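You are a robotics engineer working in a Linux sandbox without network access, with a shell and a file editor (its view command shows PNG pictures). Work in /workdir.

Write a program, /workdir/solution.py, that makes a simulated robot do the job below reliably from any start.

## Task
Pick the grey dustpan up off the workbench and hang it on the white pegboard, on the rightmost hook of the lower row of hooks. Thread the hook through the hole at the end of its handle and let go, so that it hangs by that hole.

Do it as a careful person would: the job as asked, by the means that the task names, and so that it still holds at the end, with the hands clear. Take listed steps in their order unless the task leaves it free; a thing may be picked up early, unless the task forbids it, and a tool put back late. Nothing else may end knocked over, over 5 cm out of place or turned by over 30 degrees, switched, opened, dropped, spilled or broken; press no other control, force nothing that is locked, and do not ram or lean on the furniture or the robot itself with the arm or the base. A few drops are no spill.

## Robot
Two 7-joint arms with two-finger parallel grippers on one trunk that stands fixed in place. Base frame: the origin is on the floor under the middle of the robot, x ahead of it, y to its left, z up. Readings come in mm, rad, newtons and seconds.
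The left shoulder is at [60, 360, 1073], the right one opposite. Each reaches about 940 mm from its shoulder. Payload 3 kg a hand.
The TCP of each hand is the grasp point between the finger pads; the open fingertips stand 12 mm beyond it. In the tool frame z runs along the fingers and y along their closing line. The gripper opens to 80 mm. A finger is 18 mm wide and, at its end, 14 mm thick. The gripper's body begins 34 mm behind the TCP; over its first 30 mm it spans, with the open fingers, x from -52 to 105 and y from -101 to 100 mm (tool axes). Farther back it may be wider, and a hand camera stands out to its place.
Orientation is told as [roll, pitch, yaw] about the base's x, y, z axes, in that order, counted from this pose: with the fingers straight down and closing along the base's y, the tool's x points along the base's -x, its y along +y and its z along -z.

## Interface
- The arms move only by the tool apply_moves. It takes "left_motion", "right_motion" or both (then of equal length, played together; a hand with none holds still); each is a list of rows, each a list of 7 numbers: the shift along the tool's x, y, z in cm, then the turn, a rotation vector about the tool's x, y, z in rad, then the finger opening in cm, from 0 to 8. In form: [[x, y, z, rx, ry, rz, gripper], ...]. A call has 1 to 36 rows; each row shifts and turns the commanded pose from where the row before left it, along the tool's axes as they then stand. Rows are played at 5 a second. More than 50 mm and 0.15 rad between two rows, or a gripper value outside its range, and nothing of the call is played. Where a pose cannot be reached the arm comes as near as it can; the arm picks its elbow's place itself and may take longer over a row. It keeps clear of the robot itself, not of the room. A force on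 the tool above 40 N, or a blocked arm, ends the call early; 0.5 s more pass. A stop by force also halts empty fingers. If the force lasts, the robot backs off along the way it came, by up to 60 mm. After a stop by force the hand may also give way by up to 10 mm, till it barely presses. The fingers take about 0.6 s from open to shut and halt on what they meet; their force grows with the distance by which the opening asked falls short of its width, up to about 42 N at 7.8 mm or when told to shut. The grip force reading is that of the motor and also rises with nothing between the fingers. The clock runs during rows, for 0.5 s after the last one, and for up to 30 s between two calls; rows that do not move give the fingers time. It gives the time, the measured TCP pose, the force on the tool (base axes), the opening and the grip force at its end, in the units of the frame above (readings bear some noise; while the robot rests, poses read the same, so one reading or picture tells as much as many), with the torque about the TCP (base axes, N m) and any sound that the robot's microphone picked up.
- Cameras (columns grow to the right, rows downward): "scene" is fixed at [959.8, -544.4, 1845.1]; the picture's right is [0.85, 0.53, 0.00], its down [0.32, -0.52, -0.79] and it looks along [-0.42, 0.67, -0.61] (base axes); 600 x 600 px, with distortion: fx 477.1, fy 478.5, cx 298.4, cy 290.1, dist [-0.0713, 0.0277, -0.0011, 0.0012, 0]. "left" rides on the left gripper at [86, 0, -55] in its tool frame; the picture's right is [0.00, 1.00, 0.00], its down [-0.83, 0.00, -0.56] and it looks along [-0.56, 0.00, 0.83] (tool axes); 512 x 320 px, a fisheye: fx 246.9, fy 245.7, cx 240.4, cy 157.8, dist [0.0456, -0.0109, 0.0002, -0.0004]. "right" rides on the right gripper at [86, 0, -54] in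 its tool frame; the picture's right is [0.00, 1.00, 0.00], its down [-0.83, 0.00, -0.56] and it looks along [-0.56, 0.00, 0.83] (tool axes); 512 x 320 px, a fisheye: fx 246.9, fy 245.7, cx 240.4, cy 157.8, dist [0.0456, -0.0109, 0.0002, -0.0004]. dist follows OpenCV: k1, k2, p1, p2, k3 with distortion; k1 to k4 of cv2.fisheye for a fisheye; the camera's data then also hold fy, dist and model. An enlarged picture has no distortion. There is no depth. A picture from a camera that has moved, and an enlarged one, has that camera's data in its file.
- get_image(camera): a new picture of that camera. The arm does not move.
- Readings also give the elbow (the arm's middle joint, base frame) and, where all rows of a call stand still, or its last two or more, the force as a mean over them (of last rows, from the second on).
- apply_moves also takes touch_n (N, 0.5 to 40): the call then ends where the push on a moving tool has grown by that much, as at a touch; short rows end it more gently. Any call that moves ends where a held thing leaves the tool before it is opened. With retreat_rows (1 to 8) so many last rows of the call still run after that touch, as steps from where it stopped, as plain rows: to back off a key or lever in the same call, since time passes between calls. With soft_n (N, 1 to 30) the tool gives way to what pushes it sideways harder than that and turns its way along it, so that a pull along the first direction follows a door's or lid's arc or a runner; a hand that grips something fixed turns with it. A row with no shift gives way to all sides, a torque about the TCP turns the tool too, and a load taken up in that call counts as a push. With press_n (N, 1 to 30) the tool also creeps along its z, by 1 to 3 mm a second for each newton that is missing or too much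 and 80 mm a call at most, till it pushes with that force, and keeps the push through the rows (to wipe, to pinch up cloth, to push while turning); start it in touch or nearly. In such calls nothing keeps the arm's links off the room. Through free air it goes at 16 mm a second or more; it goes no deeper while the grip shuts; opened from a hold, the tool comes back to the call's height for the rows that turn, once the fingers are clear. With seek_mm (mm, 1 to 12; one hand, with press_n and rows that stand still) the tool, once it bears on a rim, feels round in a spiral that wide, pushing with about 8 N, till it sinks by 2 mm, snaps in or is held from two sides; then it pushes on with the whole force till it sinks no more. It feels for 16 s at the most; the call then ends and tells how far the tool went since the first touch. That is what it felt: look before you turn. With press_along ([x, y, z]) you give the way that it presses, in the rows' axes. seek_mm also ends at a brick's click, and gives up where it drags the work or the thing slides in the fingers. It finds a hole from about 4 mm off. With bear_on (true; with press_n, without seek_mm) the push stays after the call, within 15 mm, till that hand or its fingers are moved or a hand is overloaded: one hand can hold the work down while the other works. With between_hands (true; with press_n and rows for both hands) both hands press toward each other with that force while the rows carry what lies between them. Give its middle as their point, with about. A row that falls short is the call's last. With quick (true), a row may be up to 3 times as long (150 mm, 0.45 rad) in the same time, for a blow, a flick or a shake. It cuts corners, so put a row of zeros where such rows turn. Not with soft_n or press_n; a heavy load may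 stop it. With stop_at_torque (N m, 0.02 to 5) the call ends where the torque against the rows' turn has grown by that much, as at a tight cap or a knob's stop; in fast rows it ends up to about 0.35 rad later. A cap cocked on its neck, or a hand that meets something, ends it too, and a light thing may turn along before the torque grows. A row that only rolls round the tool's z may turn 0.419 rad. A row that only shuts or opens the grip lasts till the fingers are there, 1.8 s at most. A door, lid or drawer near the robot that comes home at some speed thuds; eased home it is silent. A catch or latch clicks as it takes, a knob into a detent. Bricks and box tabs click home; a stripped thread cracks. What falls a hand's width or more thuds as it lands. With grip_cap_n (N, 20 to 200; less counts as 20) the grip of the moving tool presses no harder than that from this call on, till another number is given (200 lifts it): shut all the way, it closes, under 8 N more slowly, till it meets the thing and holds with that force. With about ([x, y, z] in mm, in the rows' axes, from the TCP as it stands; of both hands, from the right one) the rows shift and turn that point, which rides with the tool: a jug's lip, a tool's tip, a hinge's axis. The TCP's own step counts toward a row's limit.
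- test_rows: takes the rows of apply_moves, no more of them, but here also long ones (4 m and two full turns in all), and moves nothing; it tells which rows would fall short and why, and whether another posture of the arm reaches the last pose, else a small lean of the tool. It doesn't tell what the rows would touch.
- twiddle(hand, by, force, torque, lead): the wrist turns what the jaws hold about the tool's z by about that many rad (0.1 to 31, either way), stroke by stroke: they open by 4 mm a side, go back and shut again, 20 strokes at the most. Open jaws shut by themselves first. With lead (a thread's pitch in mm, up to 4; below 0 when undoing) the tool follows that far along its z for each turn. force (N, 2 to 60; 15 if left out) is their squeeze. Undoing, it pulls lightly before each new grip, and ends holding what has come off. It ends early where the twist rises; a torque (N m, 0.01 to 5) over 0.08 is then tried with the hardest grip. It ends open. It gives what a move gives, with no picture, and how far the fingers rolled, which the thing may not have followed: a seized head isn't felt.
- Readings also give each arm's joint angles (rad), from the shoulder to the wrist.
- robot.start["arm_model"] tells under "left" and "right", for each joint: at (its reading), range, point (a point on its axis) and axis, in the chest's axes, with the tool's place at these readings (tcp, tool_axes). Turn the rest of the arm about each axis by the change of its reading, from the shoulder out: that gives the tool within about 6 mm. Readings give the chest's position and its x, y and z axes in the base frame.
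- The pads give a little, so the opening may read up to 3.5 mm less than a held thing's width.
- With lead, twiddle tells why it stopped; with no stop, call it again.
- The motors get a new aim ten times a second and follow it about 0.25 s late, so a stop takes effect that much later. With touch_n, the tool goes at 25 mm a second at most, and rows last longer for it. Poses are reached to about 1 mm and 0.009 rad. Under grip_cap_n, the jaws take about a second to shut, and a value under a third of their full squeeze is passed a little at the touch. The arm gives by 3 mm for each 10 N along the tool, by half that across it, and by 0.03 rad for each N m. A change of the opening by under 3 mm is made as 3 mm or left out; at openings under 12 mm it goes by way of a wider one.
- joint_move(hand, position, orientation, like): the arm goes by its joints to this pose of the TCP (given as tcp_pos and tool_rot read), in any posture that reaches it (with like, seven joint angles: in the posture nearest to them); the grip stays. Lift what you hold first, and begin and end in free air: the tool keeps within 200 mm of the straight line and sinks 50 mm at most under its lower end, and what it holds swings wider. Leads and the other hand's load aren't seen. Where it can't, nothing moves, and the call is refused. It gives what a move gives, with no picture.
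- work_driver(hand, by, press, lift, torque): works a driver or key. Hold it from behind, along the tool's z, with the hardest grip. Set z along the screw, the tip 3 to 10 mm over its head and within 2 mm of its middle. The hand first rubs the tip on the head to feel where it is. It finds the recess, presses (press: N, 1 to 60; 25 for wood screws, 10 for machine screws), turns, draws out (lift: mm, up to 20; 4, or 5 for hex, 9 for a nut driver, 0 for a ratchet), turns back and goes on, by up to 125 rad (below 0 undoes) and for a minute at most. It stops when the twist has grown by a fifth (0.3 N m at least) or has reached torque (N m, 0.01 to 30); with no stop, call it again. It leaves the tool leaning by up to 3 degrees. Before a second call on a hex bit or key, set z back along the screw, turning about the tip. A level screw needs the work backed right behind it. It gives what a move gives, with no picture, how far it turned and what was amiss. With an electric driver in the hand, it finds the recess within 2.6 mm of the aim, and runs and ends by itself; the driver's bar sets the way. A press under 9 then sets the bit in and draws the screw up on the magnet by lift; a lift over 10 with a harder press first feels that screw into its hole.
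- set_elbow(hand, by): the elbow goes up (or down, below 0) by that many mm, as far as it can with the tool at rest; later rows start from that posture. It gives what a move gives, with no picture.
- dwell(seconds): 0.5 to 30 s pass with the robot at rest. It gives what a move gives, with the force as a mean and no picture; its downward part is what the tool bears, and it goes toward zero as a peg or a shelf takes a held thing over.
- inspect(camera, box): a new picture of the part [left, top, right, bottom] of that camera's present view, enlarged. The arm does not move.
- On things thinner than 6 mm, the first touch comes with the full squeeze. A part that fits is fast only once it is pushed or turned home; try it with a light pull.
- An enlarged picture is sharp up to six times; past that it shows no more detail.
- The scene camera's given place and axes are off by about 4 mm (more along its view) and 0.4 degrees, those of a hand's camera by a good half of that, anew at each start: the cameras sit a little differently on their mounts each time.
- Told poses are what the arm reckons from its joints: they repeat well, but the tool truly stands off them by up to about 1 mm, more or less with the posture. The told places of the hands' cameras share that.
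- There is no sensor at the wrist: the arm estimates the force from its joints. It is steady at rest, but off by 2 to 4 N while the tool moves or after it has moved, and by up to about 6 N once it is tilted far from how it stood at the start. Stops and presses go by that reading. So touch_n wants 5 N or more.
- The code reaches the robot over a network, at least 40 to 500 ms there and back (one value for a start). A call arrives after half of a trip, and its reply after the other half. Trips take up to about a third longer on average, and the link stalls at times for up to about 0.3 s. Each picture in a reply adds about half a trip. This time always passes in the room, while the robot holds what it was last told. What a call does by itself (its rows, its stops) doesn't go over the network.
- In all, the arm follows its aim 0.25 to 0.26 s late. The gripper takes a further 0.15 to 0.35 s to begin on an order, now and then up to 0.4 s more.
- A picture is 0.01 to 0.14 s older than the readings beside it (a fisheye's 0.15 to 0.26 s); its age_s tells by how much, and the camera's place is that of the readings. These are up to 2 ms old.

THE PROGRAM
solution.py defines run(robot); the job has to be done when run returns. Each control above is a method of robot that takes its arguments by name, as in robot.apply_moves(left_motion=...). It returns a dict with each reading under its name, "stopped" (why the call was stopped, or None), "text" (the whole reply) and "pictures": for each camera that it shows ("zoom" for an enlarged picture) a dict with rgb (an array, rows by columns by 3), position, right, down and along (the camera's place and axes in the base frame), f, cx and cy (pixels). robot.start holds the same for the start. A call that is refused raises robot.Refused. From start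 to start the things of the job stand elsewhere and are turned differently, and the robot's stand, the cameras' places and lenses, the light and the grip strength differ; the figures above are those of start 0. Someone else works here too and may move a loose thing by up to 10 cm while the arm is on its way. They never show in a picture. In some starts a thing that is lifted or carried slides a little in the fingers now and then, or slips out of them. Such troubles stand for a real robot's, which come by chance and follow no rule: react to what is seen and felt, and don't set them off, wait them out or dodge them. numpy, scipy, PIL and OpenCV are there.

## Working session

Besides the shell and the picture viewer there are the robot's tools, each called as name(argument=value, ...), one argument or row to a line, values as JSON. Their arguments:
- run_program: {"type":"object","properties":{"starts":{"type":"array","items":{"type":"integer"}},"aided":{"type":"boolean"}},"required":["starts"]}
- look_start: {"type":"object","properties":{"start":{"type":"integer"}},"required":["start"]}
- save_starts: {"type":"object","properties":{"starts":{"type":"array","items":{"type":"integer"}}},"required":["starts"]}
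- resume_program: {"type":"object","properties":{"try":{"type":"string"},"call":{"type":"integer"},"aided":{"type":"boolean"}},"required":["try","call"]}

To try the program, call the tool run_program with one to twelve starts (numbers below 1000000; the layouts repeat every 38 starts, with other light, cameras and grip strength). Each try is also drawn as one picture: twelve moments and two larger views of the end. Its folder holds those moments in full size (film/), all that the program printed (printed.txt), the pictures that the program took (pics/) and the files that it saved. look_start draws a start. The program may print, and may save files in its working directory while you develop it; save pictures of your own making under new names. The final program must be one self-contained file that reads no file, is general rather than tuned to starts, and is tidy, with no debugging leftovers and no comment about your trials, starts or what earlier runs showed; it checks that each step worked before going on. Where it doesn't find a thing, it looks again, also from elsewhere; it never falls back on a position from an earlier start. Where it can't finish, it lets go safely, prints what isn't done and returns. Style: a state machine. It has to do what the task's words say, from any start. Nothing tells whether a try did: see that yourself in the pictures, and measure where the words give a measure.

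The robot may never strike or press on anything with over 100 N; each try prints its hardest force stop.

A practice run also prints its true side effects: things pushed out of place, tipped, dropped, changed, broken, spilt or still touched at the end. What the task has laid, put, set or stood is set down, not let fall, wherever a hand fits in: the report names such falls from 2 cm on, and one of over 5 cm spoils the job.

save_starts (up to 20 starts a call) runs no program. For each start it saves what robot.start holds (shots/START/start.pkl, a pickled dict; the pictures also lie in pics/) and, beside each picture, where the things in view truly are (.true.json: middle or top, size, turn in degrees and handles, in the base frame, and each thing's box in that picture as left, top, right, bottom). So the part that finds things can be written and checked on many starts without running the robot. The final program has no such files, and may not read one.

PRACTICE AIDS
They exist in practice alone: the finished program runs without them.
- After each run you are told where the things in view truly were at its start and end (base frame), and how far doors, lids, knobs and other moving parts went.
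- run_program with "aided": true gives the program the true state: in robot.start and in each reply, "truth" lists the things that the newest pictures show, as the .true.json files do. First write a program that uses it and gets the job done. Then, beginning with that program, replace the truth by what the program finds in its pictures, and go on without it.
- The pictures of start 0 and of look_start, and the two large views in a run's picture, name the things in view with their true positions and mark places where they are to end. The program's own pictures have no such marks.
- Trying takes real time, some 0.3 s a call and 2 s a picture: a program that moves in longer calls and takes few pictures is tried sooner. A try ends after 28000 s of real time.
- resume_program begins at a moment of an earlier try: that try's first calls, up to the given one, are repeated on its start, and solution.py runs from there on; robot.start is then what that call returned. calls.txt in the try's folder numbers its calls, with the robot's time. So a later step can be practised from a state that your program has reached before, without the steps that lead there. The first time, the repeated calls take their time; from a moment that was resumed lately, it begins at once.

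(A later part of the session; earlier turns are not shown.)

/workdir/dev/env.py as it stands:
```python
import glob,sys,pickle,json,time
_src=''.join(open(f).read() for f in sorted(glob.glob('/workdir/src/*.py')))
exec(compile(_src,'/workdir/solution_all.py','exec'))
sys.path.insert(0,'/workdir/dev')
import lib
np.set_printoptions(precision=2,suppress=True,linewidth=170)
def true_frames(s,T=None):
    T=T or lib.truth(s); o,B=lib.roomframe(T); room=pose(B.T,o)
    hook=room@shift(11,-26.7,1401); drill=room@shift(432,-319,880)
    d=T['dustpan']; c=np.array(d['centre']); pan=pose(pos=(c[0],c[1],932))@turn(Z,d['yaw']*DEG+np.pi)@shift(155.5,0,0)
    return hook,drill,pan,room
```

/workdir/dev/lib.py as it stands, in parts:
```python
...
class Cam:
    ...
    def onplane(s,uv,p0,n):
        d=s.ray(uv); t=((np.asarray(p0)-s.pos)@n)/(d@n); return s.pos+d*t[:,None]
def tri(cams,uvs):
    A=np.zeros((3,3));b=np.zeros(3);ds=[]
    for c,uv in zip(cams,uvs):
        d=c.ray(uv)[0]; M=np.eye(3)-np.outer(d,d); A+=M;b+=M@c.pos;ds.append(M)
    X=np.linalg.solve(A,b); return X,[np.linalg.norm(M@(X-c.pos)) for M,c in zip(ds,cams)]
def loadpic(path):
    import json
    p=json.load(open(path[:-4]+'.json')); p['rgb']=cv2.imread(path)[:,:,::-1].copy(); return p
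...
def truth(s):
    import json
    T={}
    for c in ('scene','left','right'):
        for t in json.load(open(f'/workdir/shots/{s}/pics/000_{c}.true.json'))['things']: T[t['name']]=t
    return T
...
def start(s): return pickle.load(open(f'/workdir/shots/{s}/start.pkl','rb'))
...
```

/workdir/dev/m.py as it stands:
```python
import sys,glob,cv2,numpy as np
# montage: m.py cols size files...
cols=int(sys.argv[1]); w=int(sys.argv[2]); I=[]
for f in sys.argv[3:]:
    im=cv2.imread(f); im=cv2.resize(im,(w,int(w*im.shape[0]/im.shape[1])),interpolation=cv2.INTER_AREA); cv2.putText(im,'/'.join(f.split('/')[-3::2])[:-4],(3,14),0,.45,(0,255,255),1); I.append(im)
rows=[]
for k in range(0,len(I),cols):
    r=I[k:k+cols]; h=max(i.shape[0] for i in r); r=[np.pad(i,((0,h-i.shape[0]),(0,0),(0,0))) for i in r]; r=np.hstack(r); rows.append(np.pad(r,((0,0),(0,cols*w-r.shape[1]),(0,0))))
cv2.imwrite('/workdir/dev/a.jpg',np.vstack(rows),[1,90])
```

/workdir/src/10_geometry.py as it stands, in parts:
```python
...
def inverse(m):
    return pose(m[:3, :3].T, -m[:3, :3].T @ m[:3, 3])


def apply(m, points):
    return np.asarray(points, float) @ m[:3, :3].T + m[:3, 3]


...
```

View /workdir/dev/sheet0.jpg

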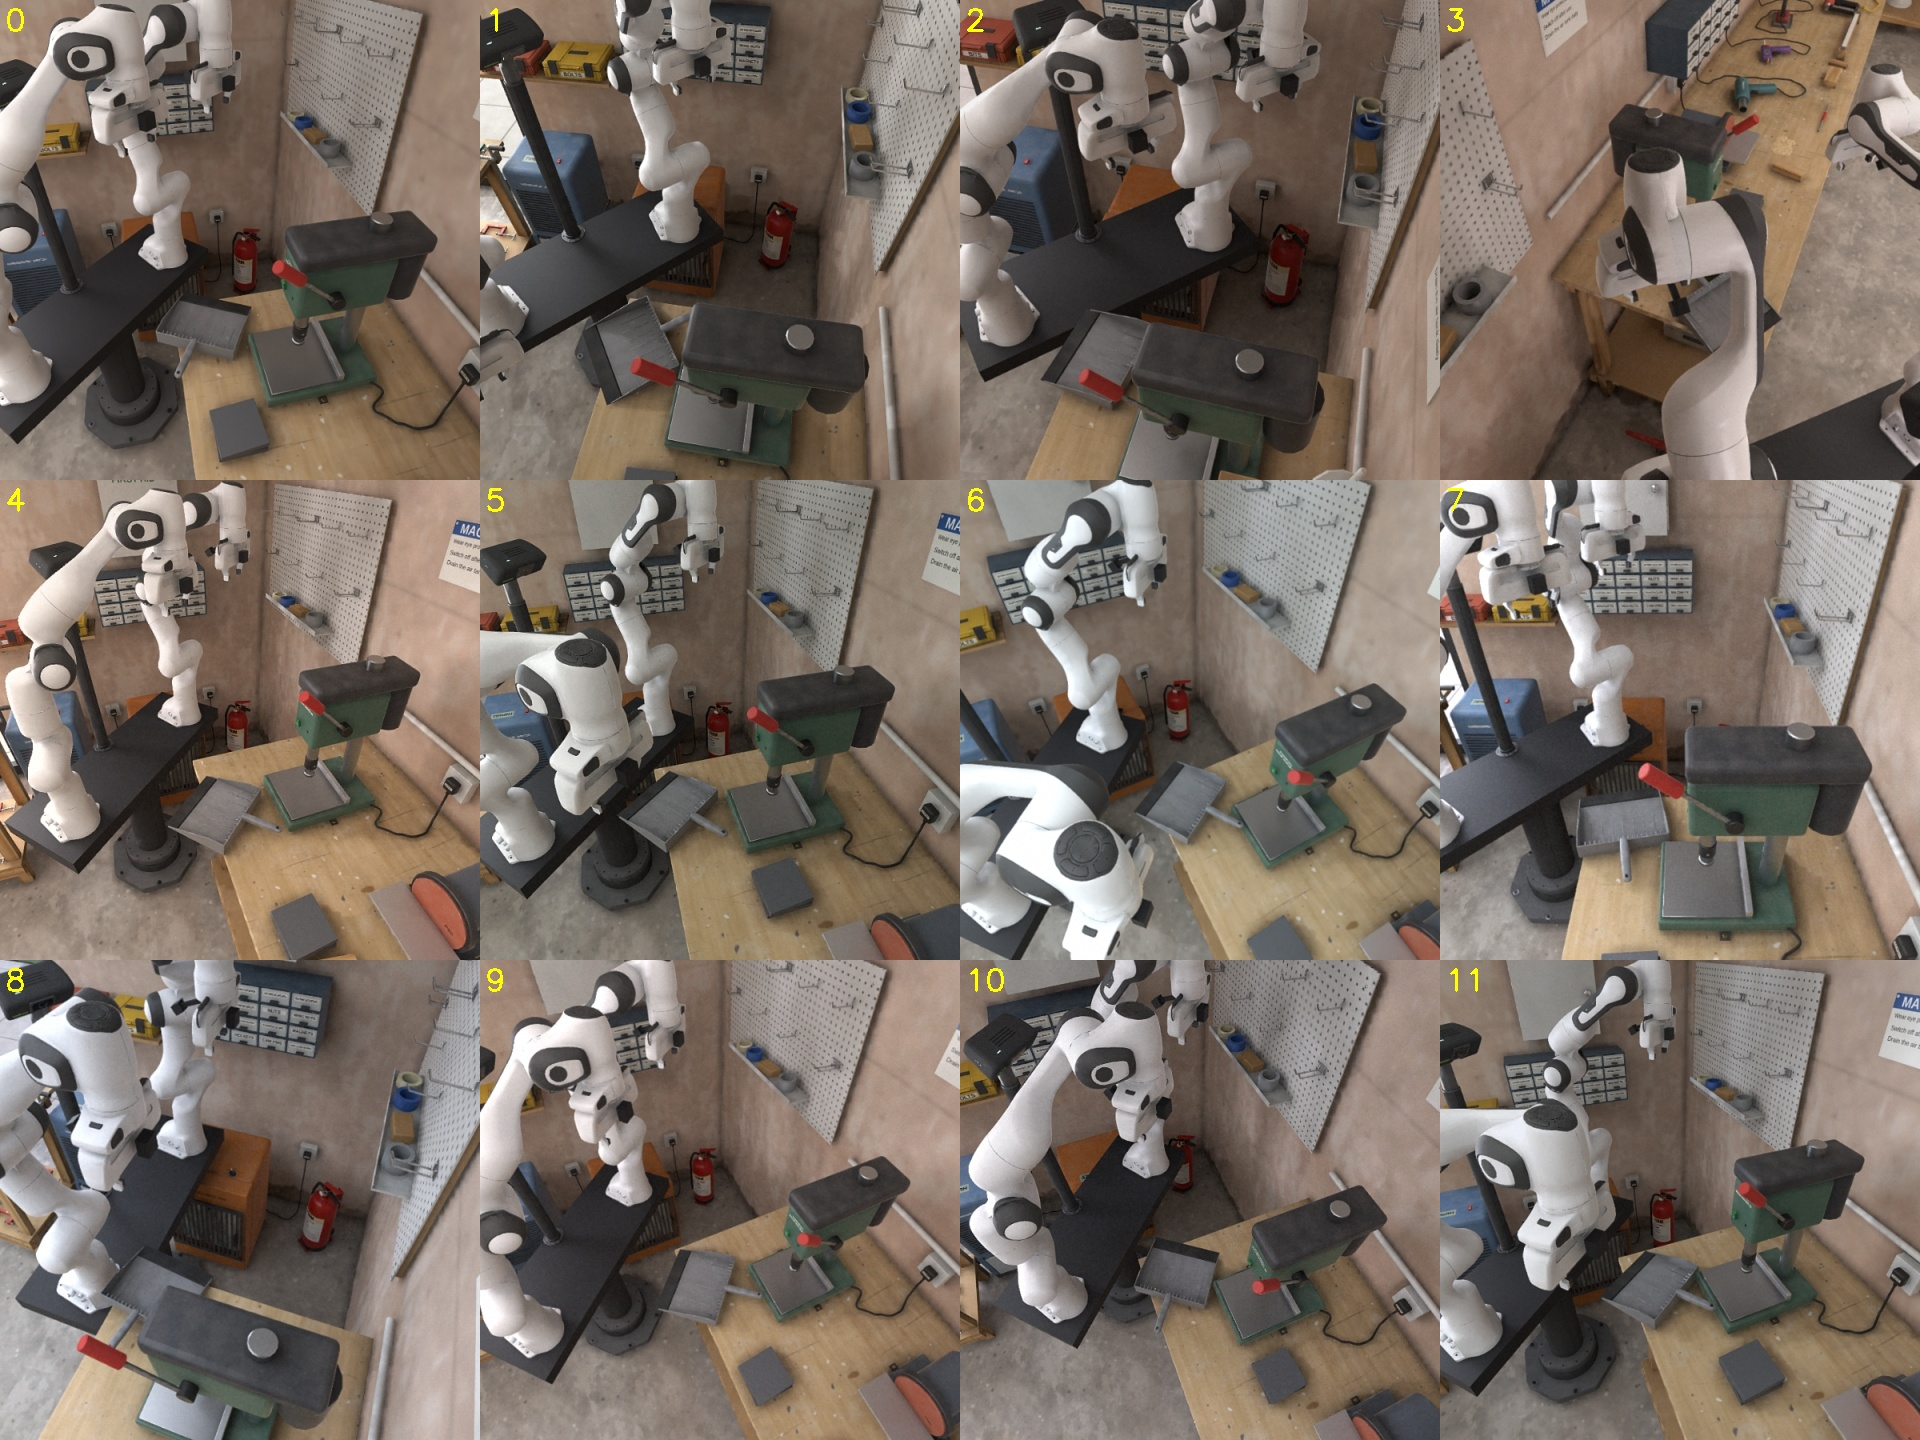

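View /workdir/dev/a.jpg

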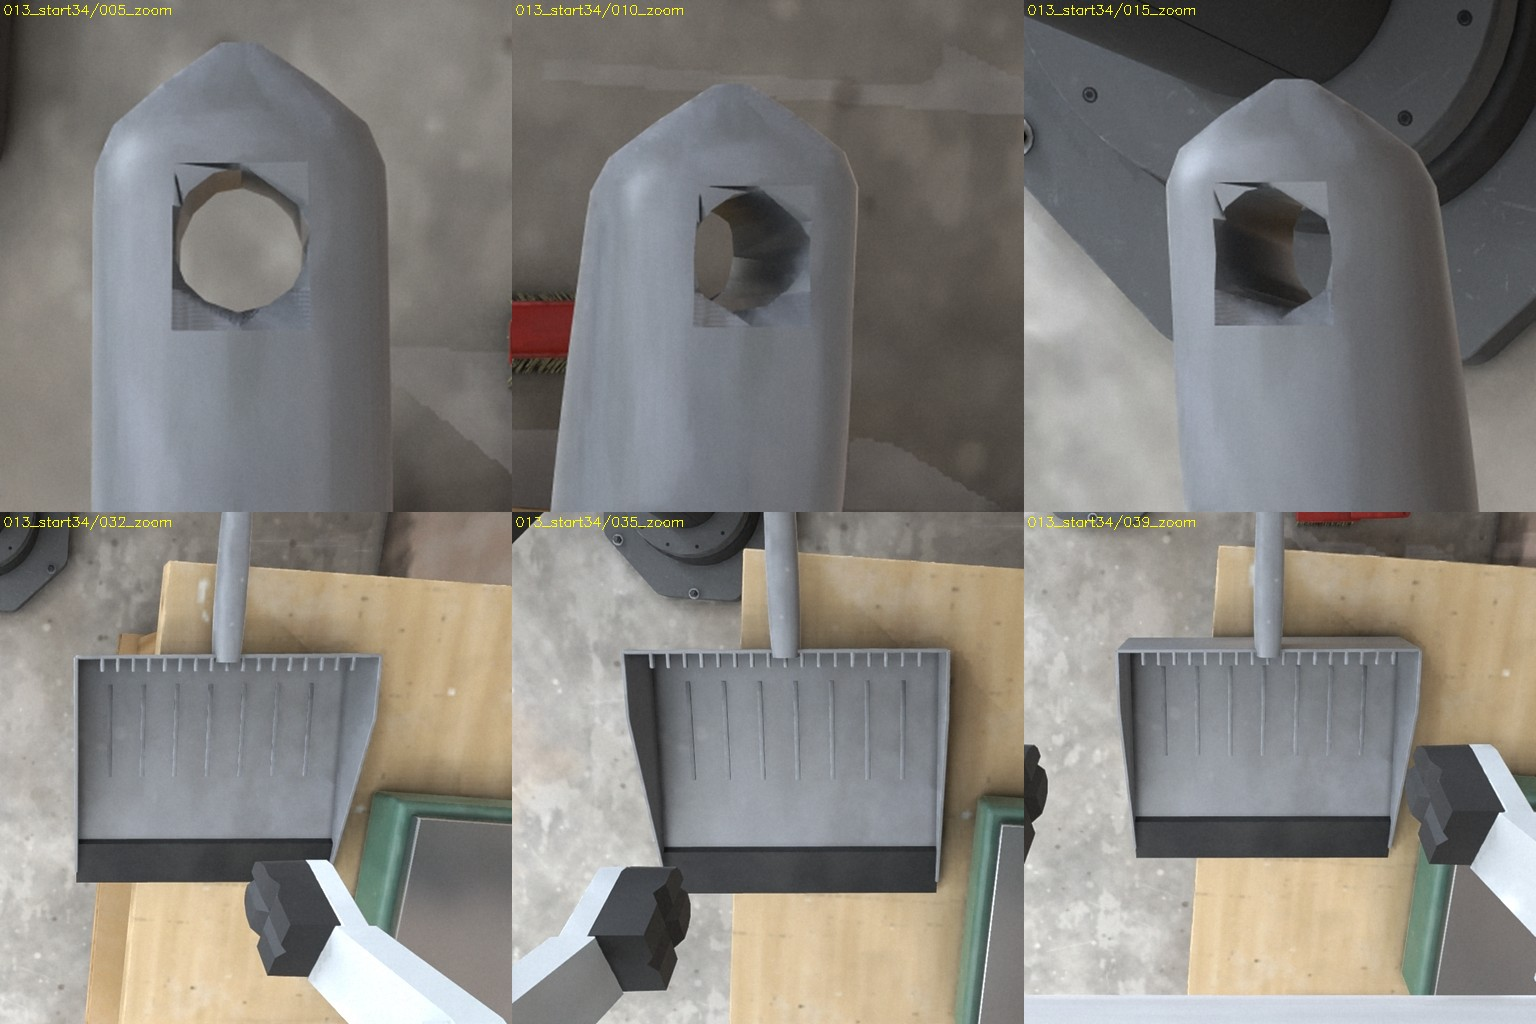

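```bash
cd /workdir/dev && cat > t11.py <<'E'
from env import *
from lib import Cam,loadpic,tri
C={k:Cam(loadpic(f'/workdir/runs/013_start34/pics/{k:03d}_zoom.png')) for k in (5,10,15,21,26,7,12,17,23,28,32,35,39)}
hook,drill,pan,room=true_frames(34); inv=inverse(pan)
def T(name,**k):
    ks=[int(a[1:]) for a in k]; X_,r=tri([C[i] for i in ks],list(k.values())); print(name,apply(inv,X_),np.array(r))
T('TL',p5=(173,163),p10=(187,185),p15=(190,182))
T('TR',p5=(309,162),p10=(301,186),p15=(303,181))
T('BL',p5=(171,330),p10=(181,325),p15=(190,325))
T('BR',p5=(311,330),p10=(298,326),p15=(310,326))
T('end',p5=(238,42),p10=(224,83),p15=(270,79))
T('backL',p32=(74,143),p35=(112,138),p39=(94,137))
T('backR',p32=(381,144),p35=(438,137),p39=(397,135))
T('lipL',p32=(77,370),p39=(112,345))
T('lipR',p35=(425,381),p39=(364,345))
T('kinkL',p35=(115,203),p39=(95,200))
T('kinkR',p32=(377,208),p39=(394,200))
for k,uv in((39,(105,126)),(39,(381,125)),(32,(200,327)),(35,(250,335)),(39,(250,304)),(32,(200,370)),(35,(250,381)),(39,(250,345))):
    print(k,uv,apply(inv,C[k].onplane(uv,(0,0,881),Z)))
E
python t11.py; cd /workdir; python dev/m.py 3 600 runs/013_start34/pics/0{07,12,17,23,28,21}_zoom.png
```

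```text
TL [6.83 5.41 3.08] [0.06 0.03 0.04]
TR [ 6.82 -3.49  3.3 ] [0.05 0.09 0.04]
BL [-4.05  5.63  4.31] [0.01 0.04 0.05]
BR [-4.09 -3.67  4.18] [0.06 0.02 0.07]
end [15.49  0.96 -2.18] [0.22 0.12 0.13]
backL [-111.58  121.65  -11.43] [1.07 0.25 1.2 ]
backR [-110.62 -122.53   -9.46] [0.87 0.35 0.57]
lipL [-324.83  118.86  -49.36] [0.38 0.38]
lipR [-326.7  -122.71  -53.65] [0.17 0.17]
kinkL [-159.77  117.93    1.4 ] [1.36 1.36]
kinkR [-162.07 -120.81   -2.75] [0.08 0.08]
39 (105, 126) [[-111.63  119.6   -51.  ]]
39 (381, 125) [[-110.43 -124.87  -51.  ]]
32 (200, 327) [[-282.05    2.32  -51.  ]]
35 (250, 335) [[-282.33   32.65  -51.  ]]
39 (250, 304) [[-282.7   -11.96  -51.  ]]
32 (200, 370) [[-325.51    0.29  -51.  ]]
35 (250, 381) [[-325.64   34.14  -51.  ]]
39 (250, 345) [[-325.28  -12.7   -51.  ]]
```

View /workdir/dev/a.jpg

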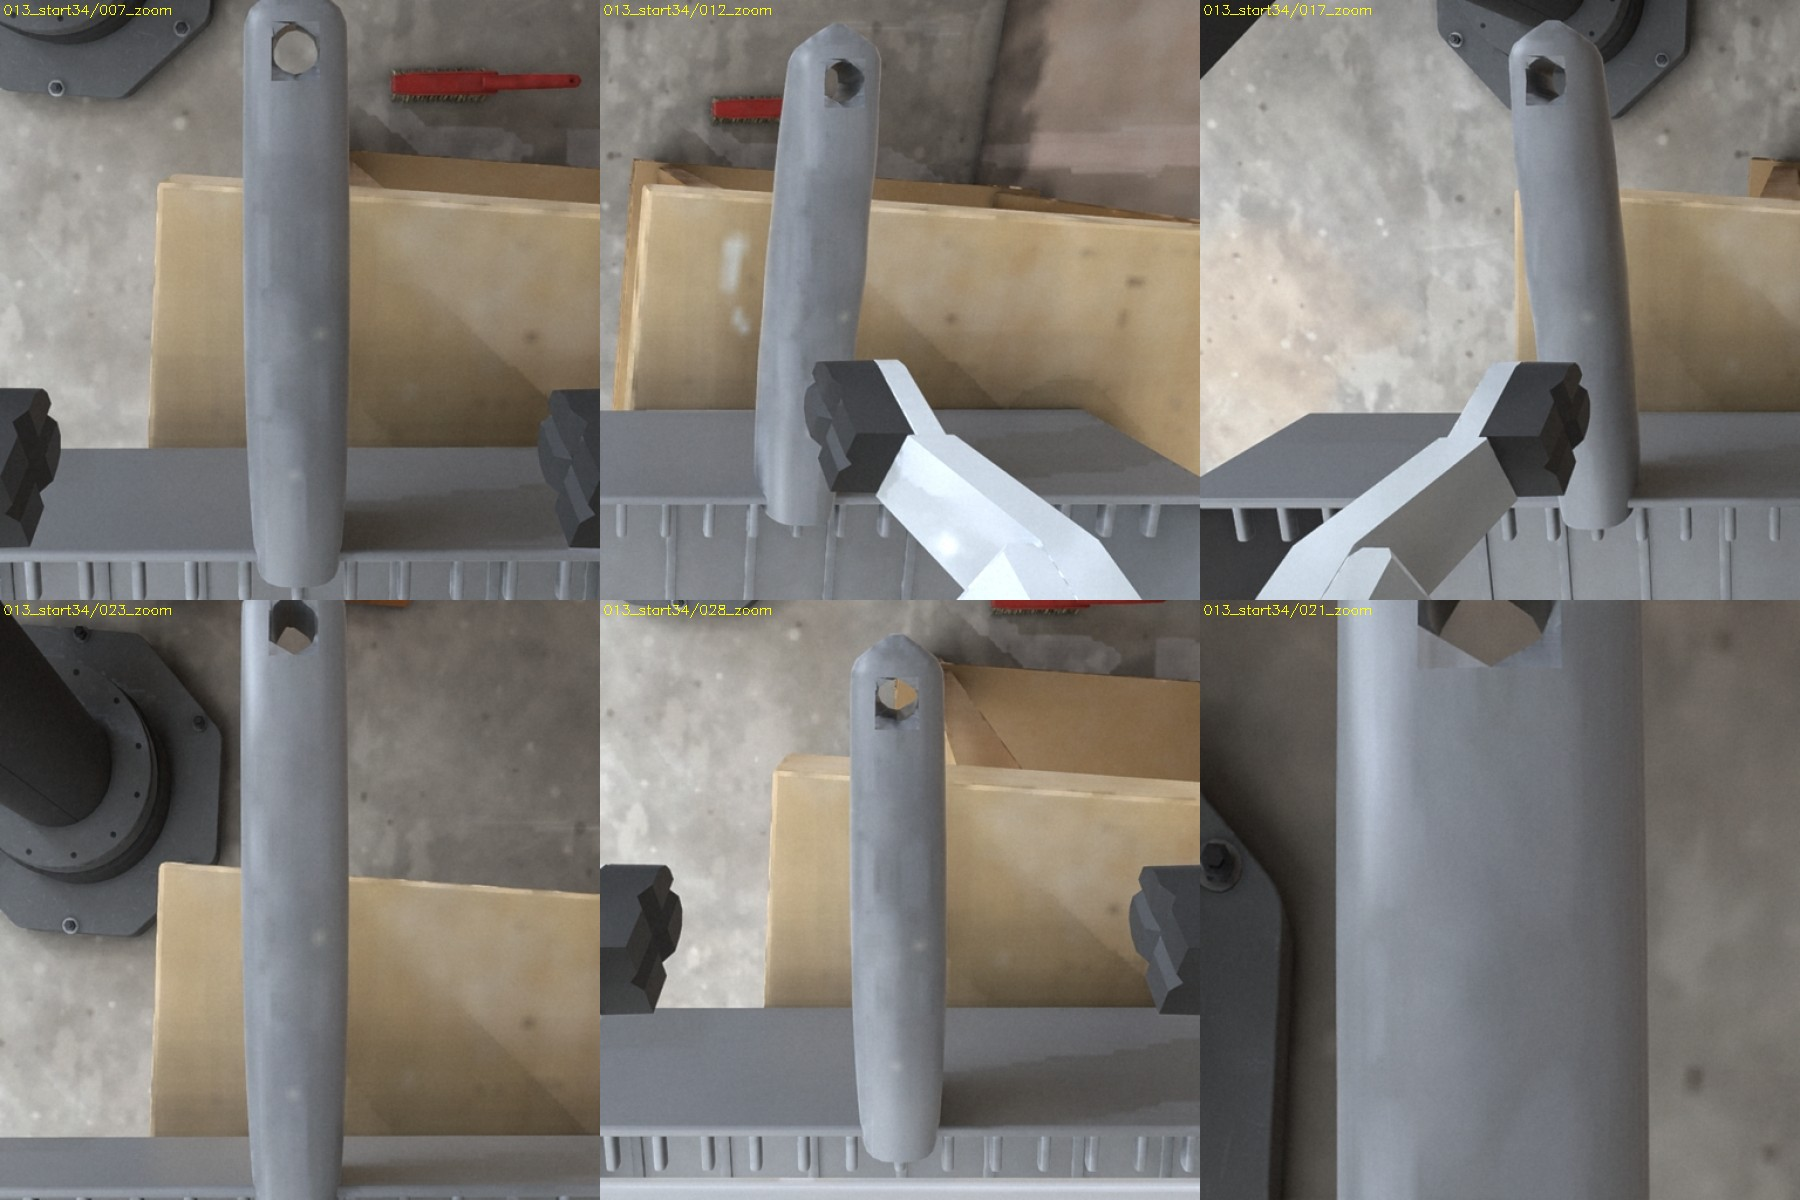

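```bash
cd /workdir/dev && cat > t12.py <<'E'
from env import *
from lib import Cam,tri
def cam(s):
    c=Cam(lib.start(s)['pictures']['scene']); room=true_frames(s)[3]; inv=inverse(room); c.pos=apply(inv,c.pos); c.R=c.R@room[:3,:3]; return c
print('cab',tri([cam(1),cam(7),cam(8),cam(4)],[(352,105),(315,166),(397,121),(255,172)]))
print('corner',tri([cam(1),cam(8),cam(6)],[(410,340),(446,321),(298,288)]))
for s in range(38):
    hook,drill,pan,room=true_frames(s); inv=inverse(room); st=lib.start(s); T=lib.truth(s)
    c=apply(inv@pan,(-155,0,0)); u=(inv@pan)[:2,0]
    print(s,'L sh',apply(inv,(60,360,0))[:2].round(),'R sh',apply(inv,(60,-360,0))[:2].round(),'pan',c[:2].round(),round(np.degrees(np.arctan2(u[1],u[0]))),'Lh',np.round(st['left_tcp_pos']),apply(inv,st['left_tcp_pos'])[:2].round(),'Rh',np.round(st['right_tcp_pos']),T['dustpan']['size'])
E
python t12.py; ls /workdir/runs/005_start0/pics/*.png /workdir/runs/004_start0/pics/*.png | tr '\n' ' '
```

```text
cab (array([-895.38, -333.41, 1037.87]), [np.float64(11.496951258410089), np.float64(16.693760577054856), np.float64(8.290742867811812), np.float64(16.824863934357463)])
corner (array([-625.95,  -18.06,  284.76]), [np.float64(116.90075339748282), np.float64(102.82192820046056), np.float64(38.337650613625684)])
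0 L sh [-280. -622.] R sh [  229. -1131.] pan [ 283. -571.] -29 Lh [ 336.  350. 1473.] [ -77. -434.] Rh [ 335.   25. 1472.] [343.0, 245.0, 64.0]
1 L sh [-281. -572.] R sh [  228. -1081.] pan [ 265. -538.] 126 Lh [ 225.  344. 1473.] [-152. -467.] Rh [ 573. -360. 1306.] [343.0, 245.0, 64.0]
2 L sh [-380. -422.] R sh [ 129. -931.] pan [ 241. -521.] 81 Lh [ 332.  353. 1474.] [-182. -235.] Rh [ 335.  -12. 1474.] [343.0, 245.0, 64.0]
3 L sh [-330. -572.] R sh [  179. -1081.] pan [ 243. -446.] 61 Lh [ 250.  327. 1495.] [-172. -461.] Rh [ 573. -360. 1306.] [343.0, 245.0, 64.0]
4 L sh [-330. -572.] R sh [  179. -1081.] pan [ 435. -580.] 43 Lh [ 326.  360. 1473.] [-142. -384.] Rh [ 336.  -13. 1473.] [343.0, 245.0, 64.0]
5 L sh [-281. -572.] R sh [  228. -1081.] pan [ 363. -577.] 38 Lh [ 322.  361. 1473.] [ -96. -386.] Rh [ 573. -360. 1306.] [343.0, 245.0, 64.0]
6 L sh [-281. -672.] R sh [  228. -1182.] pan [ 262. -523.] 32 Lh [ 320.  364. 1474.] [-100. -486.] Rh [ 573. -360. 1306.] [343.0, 245.0, 64.0]
7 L sh [-330. -672.] R sh [  179. -1182.] pan [ 284. -538.] 11 Lh [ 226.  342. 1474.] [-201. -568.] Rh [ 335.   26. 1473.] [343.0, 245.0, 64.0]
8 L sh [-528. -759.] R sh [ 192. -759.] pan [ 251. -544.] -7 Lh [ 335.   29. 1473.] [-197. -484.] Rh [ 340. -406. 1473.] [343.0, 245.0, 64.0]
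9 L sh [-330. -672.] R sh [  179. -1182.] pan [ 341. -570.] 49 Lh [ 305.  378. 1473.] [-170. -487.] Rh [ 335.   13. 1473.] [343.0, 245.0, 64.0]
10 L sh [-380. -421.] R sh [ 129. -931.] pan [ 281. -555.] -37 Lh [ 284.  295. 1513.] [-176. -309.] Rh [ 333.  -43. 1473.] [343.0, 245.0, 64.0]
11 L sh [-331. -622.] R sh [  178. -1131.] pan [ 343. -539.] 35 Lh [ 352.  429. 1474.] [-174. -367.] Rh [ 574. -361. 1306.] [343.0, 245.0, 64.0]
12 L sh [-429. -759.] R sh [ 291. -759.] pan [ 191. -379.] 96 Lh [ 328.   73. 1495.] [-142. -491.] Rh [ 343. -226. 1473.] [343.0, 245.0, 64.0]
13 L sh [-281. -672.] R sh [  228. -1182.] pan [ 225. -506.] 99 Lh [ 238.  335. 1523.] [-137. -564.] Rh [ 573. -360. 1305.] [343.0, 245.0, 64.0]
14 L sh [-280. -622.] R sh [  229. -1131.] pan [ 248. -515.] 111 Lh [ 233.  337. 1473.] [-141. -516.] Rh [ 573. -360. 1306.] [343.0, 245.0, 64.0]
15 L sh [-380. -422.] R sh [ 129. -931.] pan [ 259. -538.] -18 Lh [ 342.  344. 1473.] [-169. -234.] Rh [ 335.  -22. 1472.] [343.0, 245.0, 64.0]
16 L sh [-280. -622.] R sh [  229. -1131.] pan [ 220. -497.] 97 Lh [ 273.  306. 1495.] [ -92. -510.] Rh [ 573. -360. 1306.] [343.0, 245.0, 64.0]
17 L sh [-478. -809.] R sh [ 242. -809.] pan [ 268. -530.] 23 Lh [ 332.   53. 1474.] [-171. -537.] Rh [ 344. -342. 1473.] [343.0, 245.0, 64.0]
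18 L sh [-281. -572.] R sh [  228. -1081.] pan [ 214. -532.] 88 Lh [ 270.  310. 1522.] [ -96. -459.] Rh [ 335.   21. 1473.] [343.0, 245.0, 64.0]
19 L sh [-330. -572.] R sh [  179. -1081.] pan [ 309. -585.] 148 Lh [ 292.  387. 1473.] [-185. -389.] Rh [ 336.    2. 1473.] [343.0, 245.0, 64.0]
20 L sh [-330. -672.] R sh [  179. -1182.] pan [ 298. -525.] 21 Lh [ 263.  315. 1514.] [-155. -561.] Rh [ 335.    0. 1473.] [343.0, 245.0, 64.0]
21 L sh [-280. -622.] R sh [  229. -1131.] pan [ 261. -543.] 14 Lh [ 283.  297. 1506.] [ -77. -509.] Rh [ 336.    4. 1473.] [343.0, 245.0, 64.0]
22 L sh [-380. -522.] R sh [  129. -1031.] pan [ 260. -546.] 171 Lh [ 322.  362. 1474.] [-197. -335.] Rh [ 335.   13. 1473.] [343.0, 245.0, 64.0]
23 L sh [-330. -572.] R sh [  179. -1081.] pan [ 374. -583.] -6 Lh [ 326.  359. 1474.] [-141. -385.] Rh [ 335.   24. 1473.] [343.0, 245.0, 64.0]
24 L sh [-280. -622.] R sh [  229. -1131.] pan [ 319. -505.] 99 Lh [ 313.  370. 1474.] [-108. -436.] Rh [ 335.   24. 1473.] [343.0, 245.0, 64.0]
25 L sh [-330. -672.] R sh [  179. -1182.] pan [ 247. -562.] -2 Lh [ 282.  394. 1474.] [-197. -491.] Rh [ 334.   30. 1472.] [343.0, 245.0, 64.0]
26 L sh [-380. -422.] R sh [ 129. -931.] pan [ 454. -610.] -91 Lh [ 270.  200. 1509.] [-119. -387.] Rh [ 324.  -87. 1473.] [343.0, 245.0, 64.0]
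27 L sh [-380. -421.] R sh [ 129. -931.] pan [ 205. -510.] -70 Lh [ 320.  257. 1473.] [-123. -310.] Rh [ 335.  -38. 1473.] [343.0, 245.0, 64.0]
28 L sh [-429. -759.] R sh [ 291. -759.] pan [ 223. -482.] 86 Lh [ 333.   40. 1474.] [-109. -486.] Rh [ 334. -239. 1474.] [343.0, 245.0, 64.0]
29 L sh [-330. -622.] R sh [  179. -1131.] pan [ 369. -598.] -17 Lh [ 342.  344. 1474.] [-120. -434.] Rh [ 335.   24. 1473.] [343.0, 245.0, 64.0]
30 L sh [-331. -622.] R sh [  178. -1131.] pan [ 192. -478.] -62 Lh [ 309.  373. 1473.] [-164. -437.] Rh [ 573. -360. 1307.] [343.0, 245.0, 64.0]
31 L sh [-281. -672.] R sh [  228. -1182.] pan [ 300. -530.] 17 Lh [ 283.  394. 1495.] [-147. -491.] Rh [ 573. -360. 1306.] [343.0, 245.0, 64.0]
32 L sh [-280. -622.] R sh [  229. -1131.] pan [ 269. -503.] 72 Lh [ 181.  283. 1473.] [-140. -591.] Rh [ 336.    9. 1473.] [343.0, 245.0, 64.0]
33 L sh [-281. -672.] R sh [  228. -1182.] pan [ 228. -517.] 84 Lh [ 304.  378. 1474.] [-121. -487.] Rh [ 573. -360. 1306.] [343.0, 245.0, 64.0]
34 L sh [-330. -672.] R sh [  179. -1182.] pan [ 255. -590.] -176 Lh [ 226.  342. 1474.] [-200. -568.] Rh [ 573. -360. 1306.] [343.0, 245.0, 64.0]
35 L sh [-331. -622.] R sh [  178. -1131.] pan [ 393. -589.] 20 Lh [ 342.  344. 1473.] [-120. -434.] Rh [ 573. -360. 1306.] [343.0, 245.0, 64.0]
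36 L sh [-429. -759.] R sh [ 291. -759.] pan [ 278. -508.] 24 Lh [ 328.   74. 1474.] [-143. -491.] Rh [ 362. -323. 1473.] [343.0, 245.0, 64.0]
37 L sh [-528. -759.] R sh [ 192. -759.] pan [ 194. -427.] -81 Lh [ 336.   -1. 1473.] [-167. -483.] Rh [ 313. -265. 1473.] [343.0, 245.0, 64.0]
/workdir/runs/004_start0/pics/000_left.png /workdir/runs/004_start0/pics/000_right.png /workdir/runs/004_start0/pics/000_scene.png /workdir/runs/004_start0/pics/001_zoom.png /workdir/runs/004_start0/pics/002_zoom.png /workdir/runs/004_start0/pics/003_zoom.png /workdir/runs/005_start0/pics/000_left.png /workdir/runs/005_start0/pics/000_right.png /workdir/runs/005_start0/pics/000_scene.png /workdir/runs/005_start0/pics/007_left.png /workdir/runs/005_start0/pics/008_zoom.png /workdir/runs/005_start0/pics/011_left.png /workdir/runs/005_start0/pics/012_zoom.png /workdir/runs/005_start0/pics/016_left.png /workdir/runs/005_start0/pics/017_zoom.png 
```

```bash
cd /workdir && python dev/m.py 3 600 runs/005_start0/pics/0{07,11,16}_left.png runs/005_start0/pics/0{08,12,17}_zoom.png; cat runs/005_start0/pics/008_zoom.json; cat runs/005_start0/pics/007_left.json; head -c 2500 shots/0/pics/000_scene.true.json
```

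```text
{"position": [522.1, 425.7, 1443.1], "right": [-0.7051, 0.7091, -0.0029], "down": [0.112, 0.1154, 0.987], "along": [0.7002, 0.6955, -0.1607], "f": 1011.9, "cx": 253.2, "cy": 255.0, "age_s": 0.232}{"position": [522.1, 425.7, 1443.2], "right": [-0.7052, 0.709, -0.003], "down": [0.1119, 0.1154, 0.987], "along": [0.7002, 0.6956, -0.1607], "f": 246.9, "cx": 240.4, "cy": 157.8, "fy": 245.7, "dist": [0.0456, -0.0109, 0.0002, -0.0004], "model": "fisheye", "age_s": 0.224}{"time_s": 0.0, "things": [{"name": "dustpan", "centre": [494.0, -1.0, 912.0], "size": [343.0, 245.0, 64.0], "yaw": 106.0, "tilt": 0, "foot_top_z": [880.0, 944.0], "handles": [[527.0, -115.0, 929.0]], "box": [194, 365, 315, 473]}, {"name": "bottom right pegboard hook", "top": [698.0, 602.0, 1403.0], "size": [6.0, 42.0], "yaw": -45.0}]}
```

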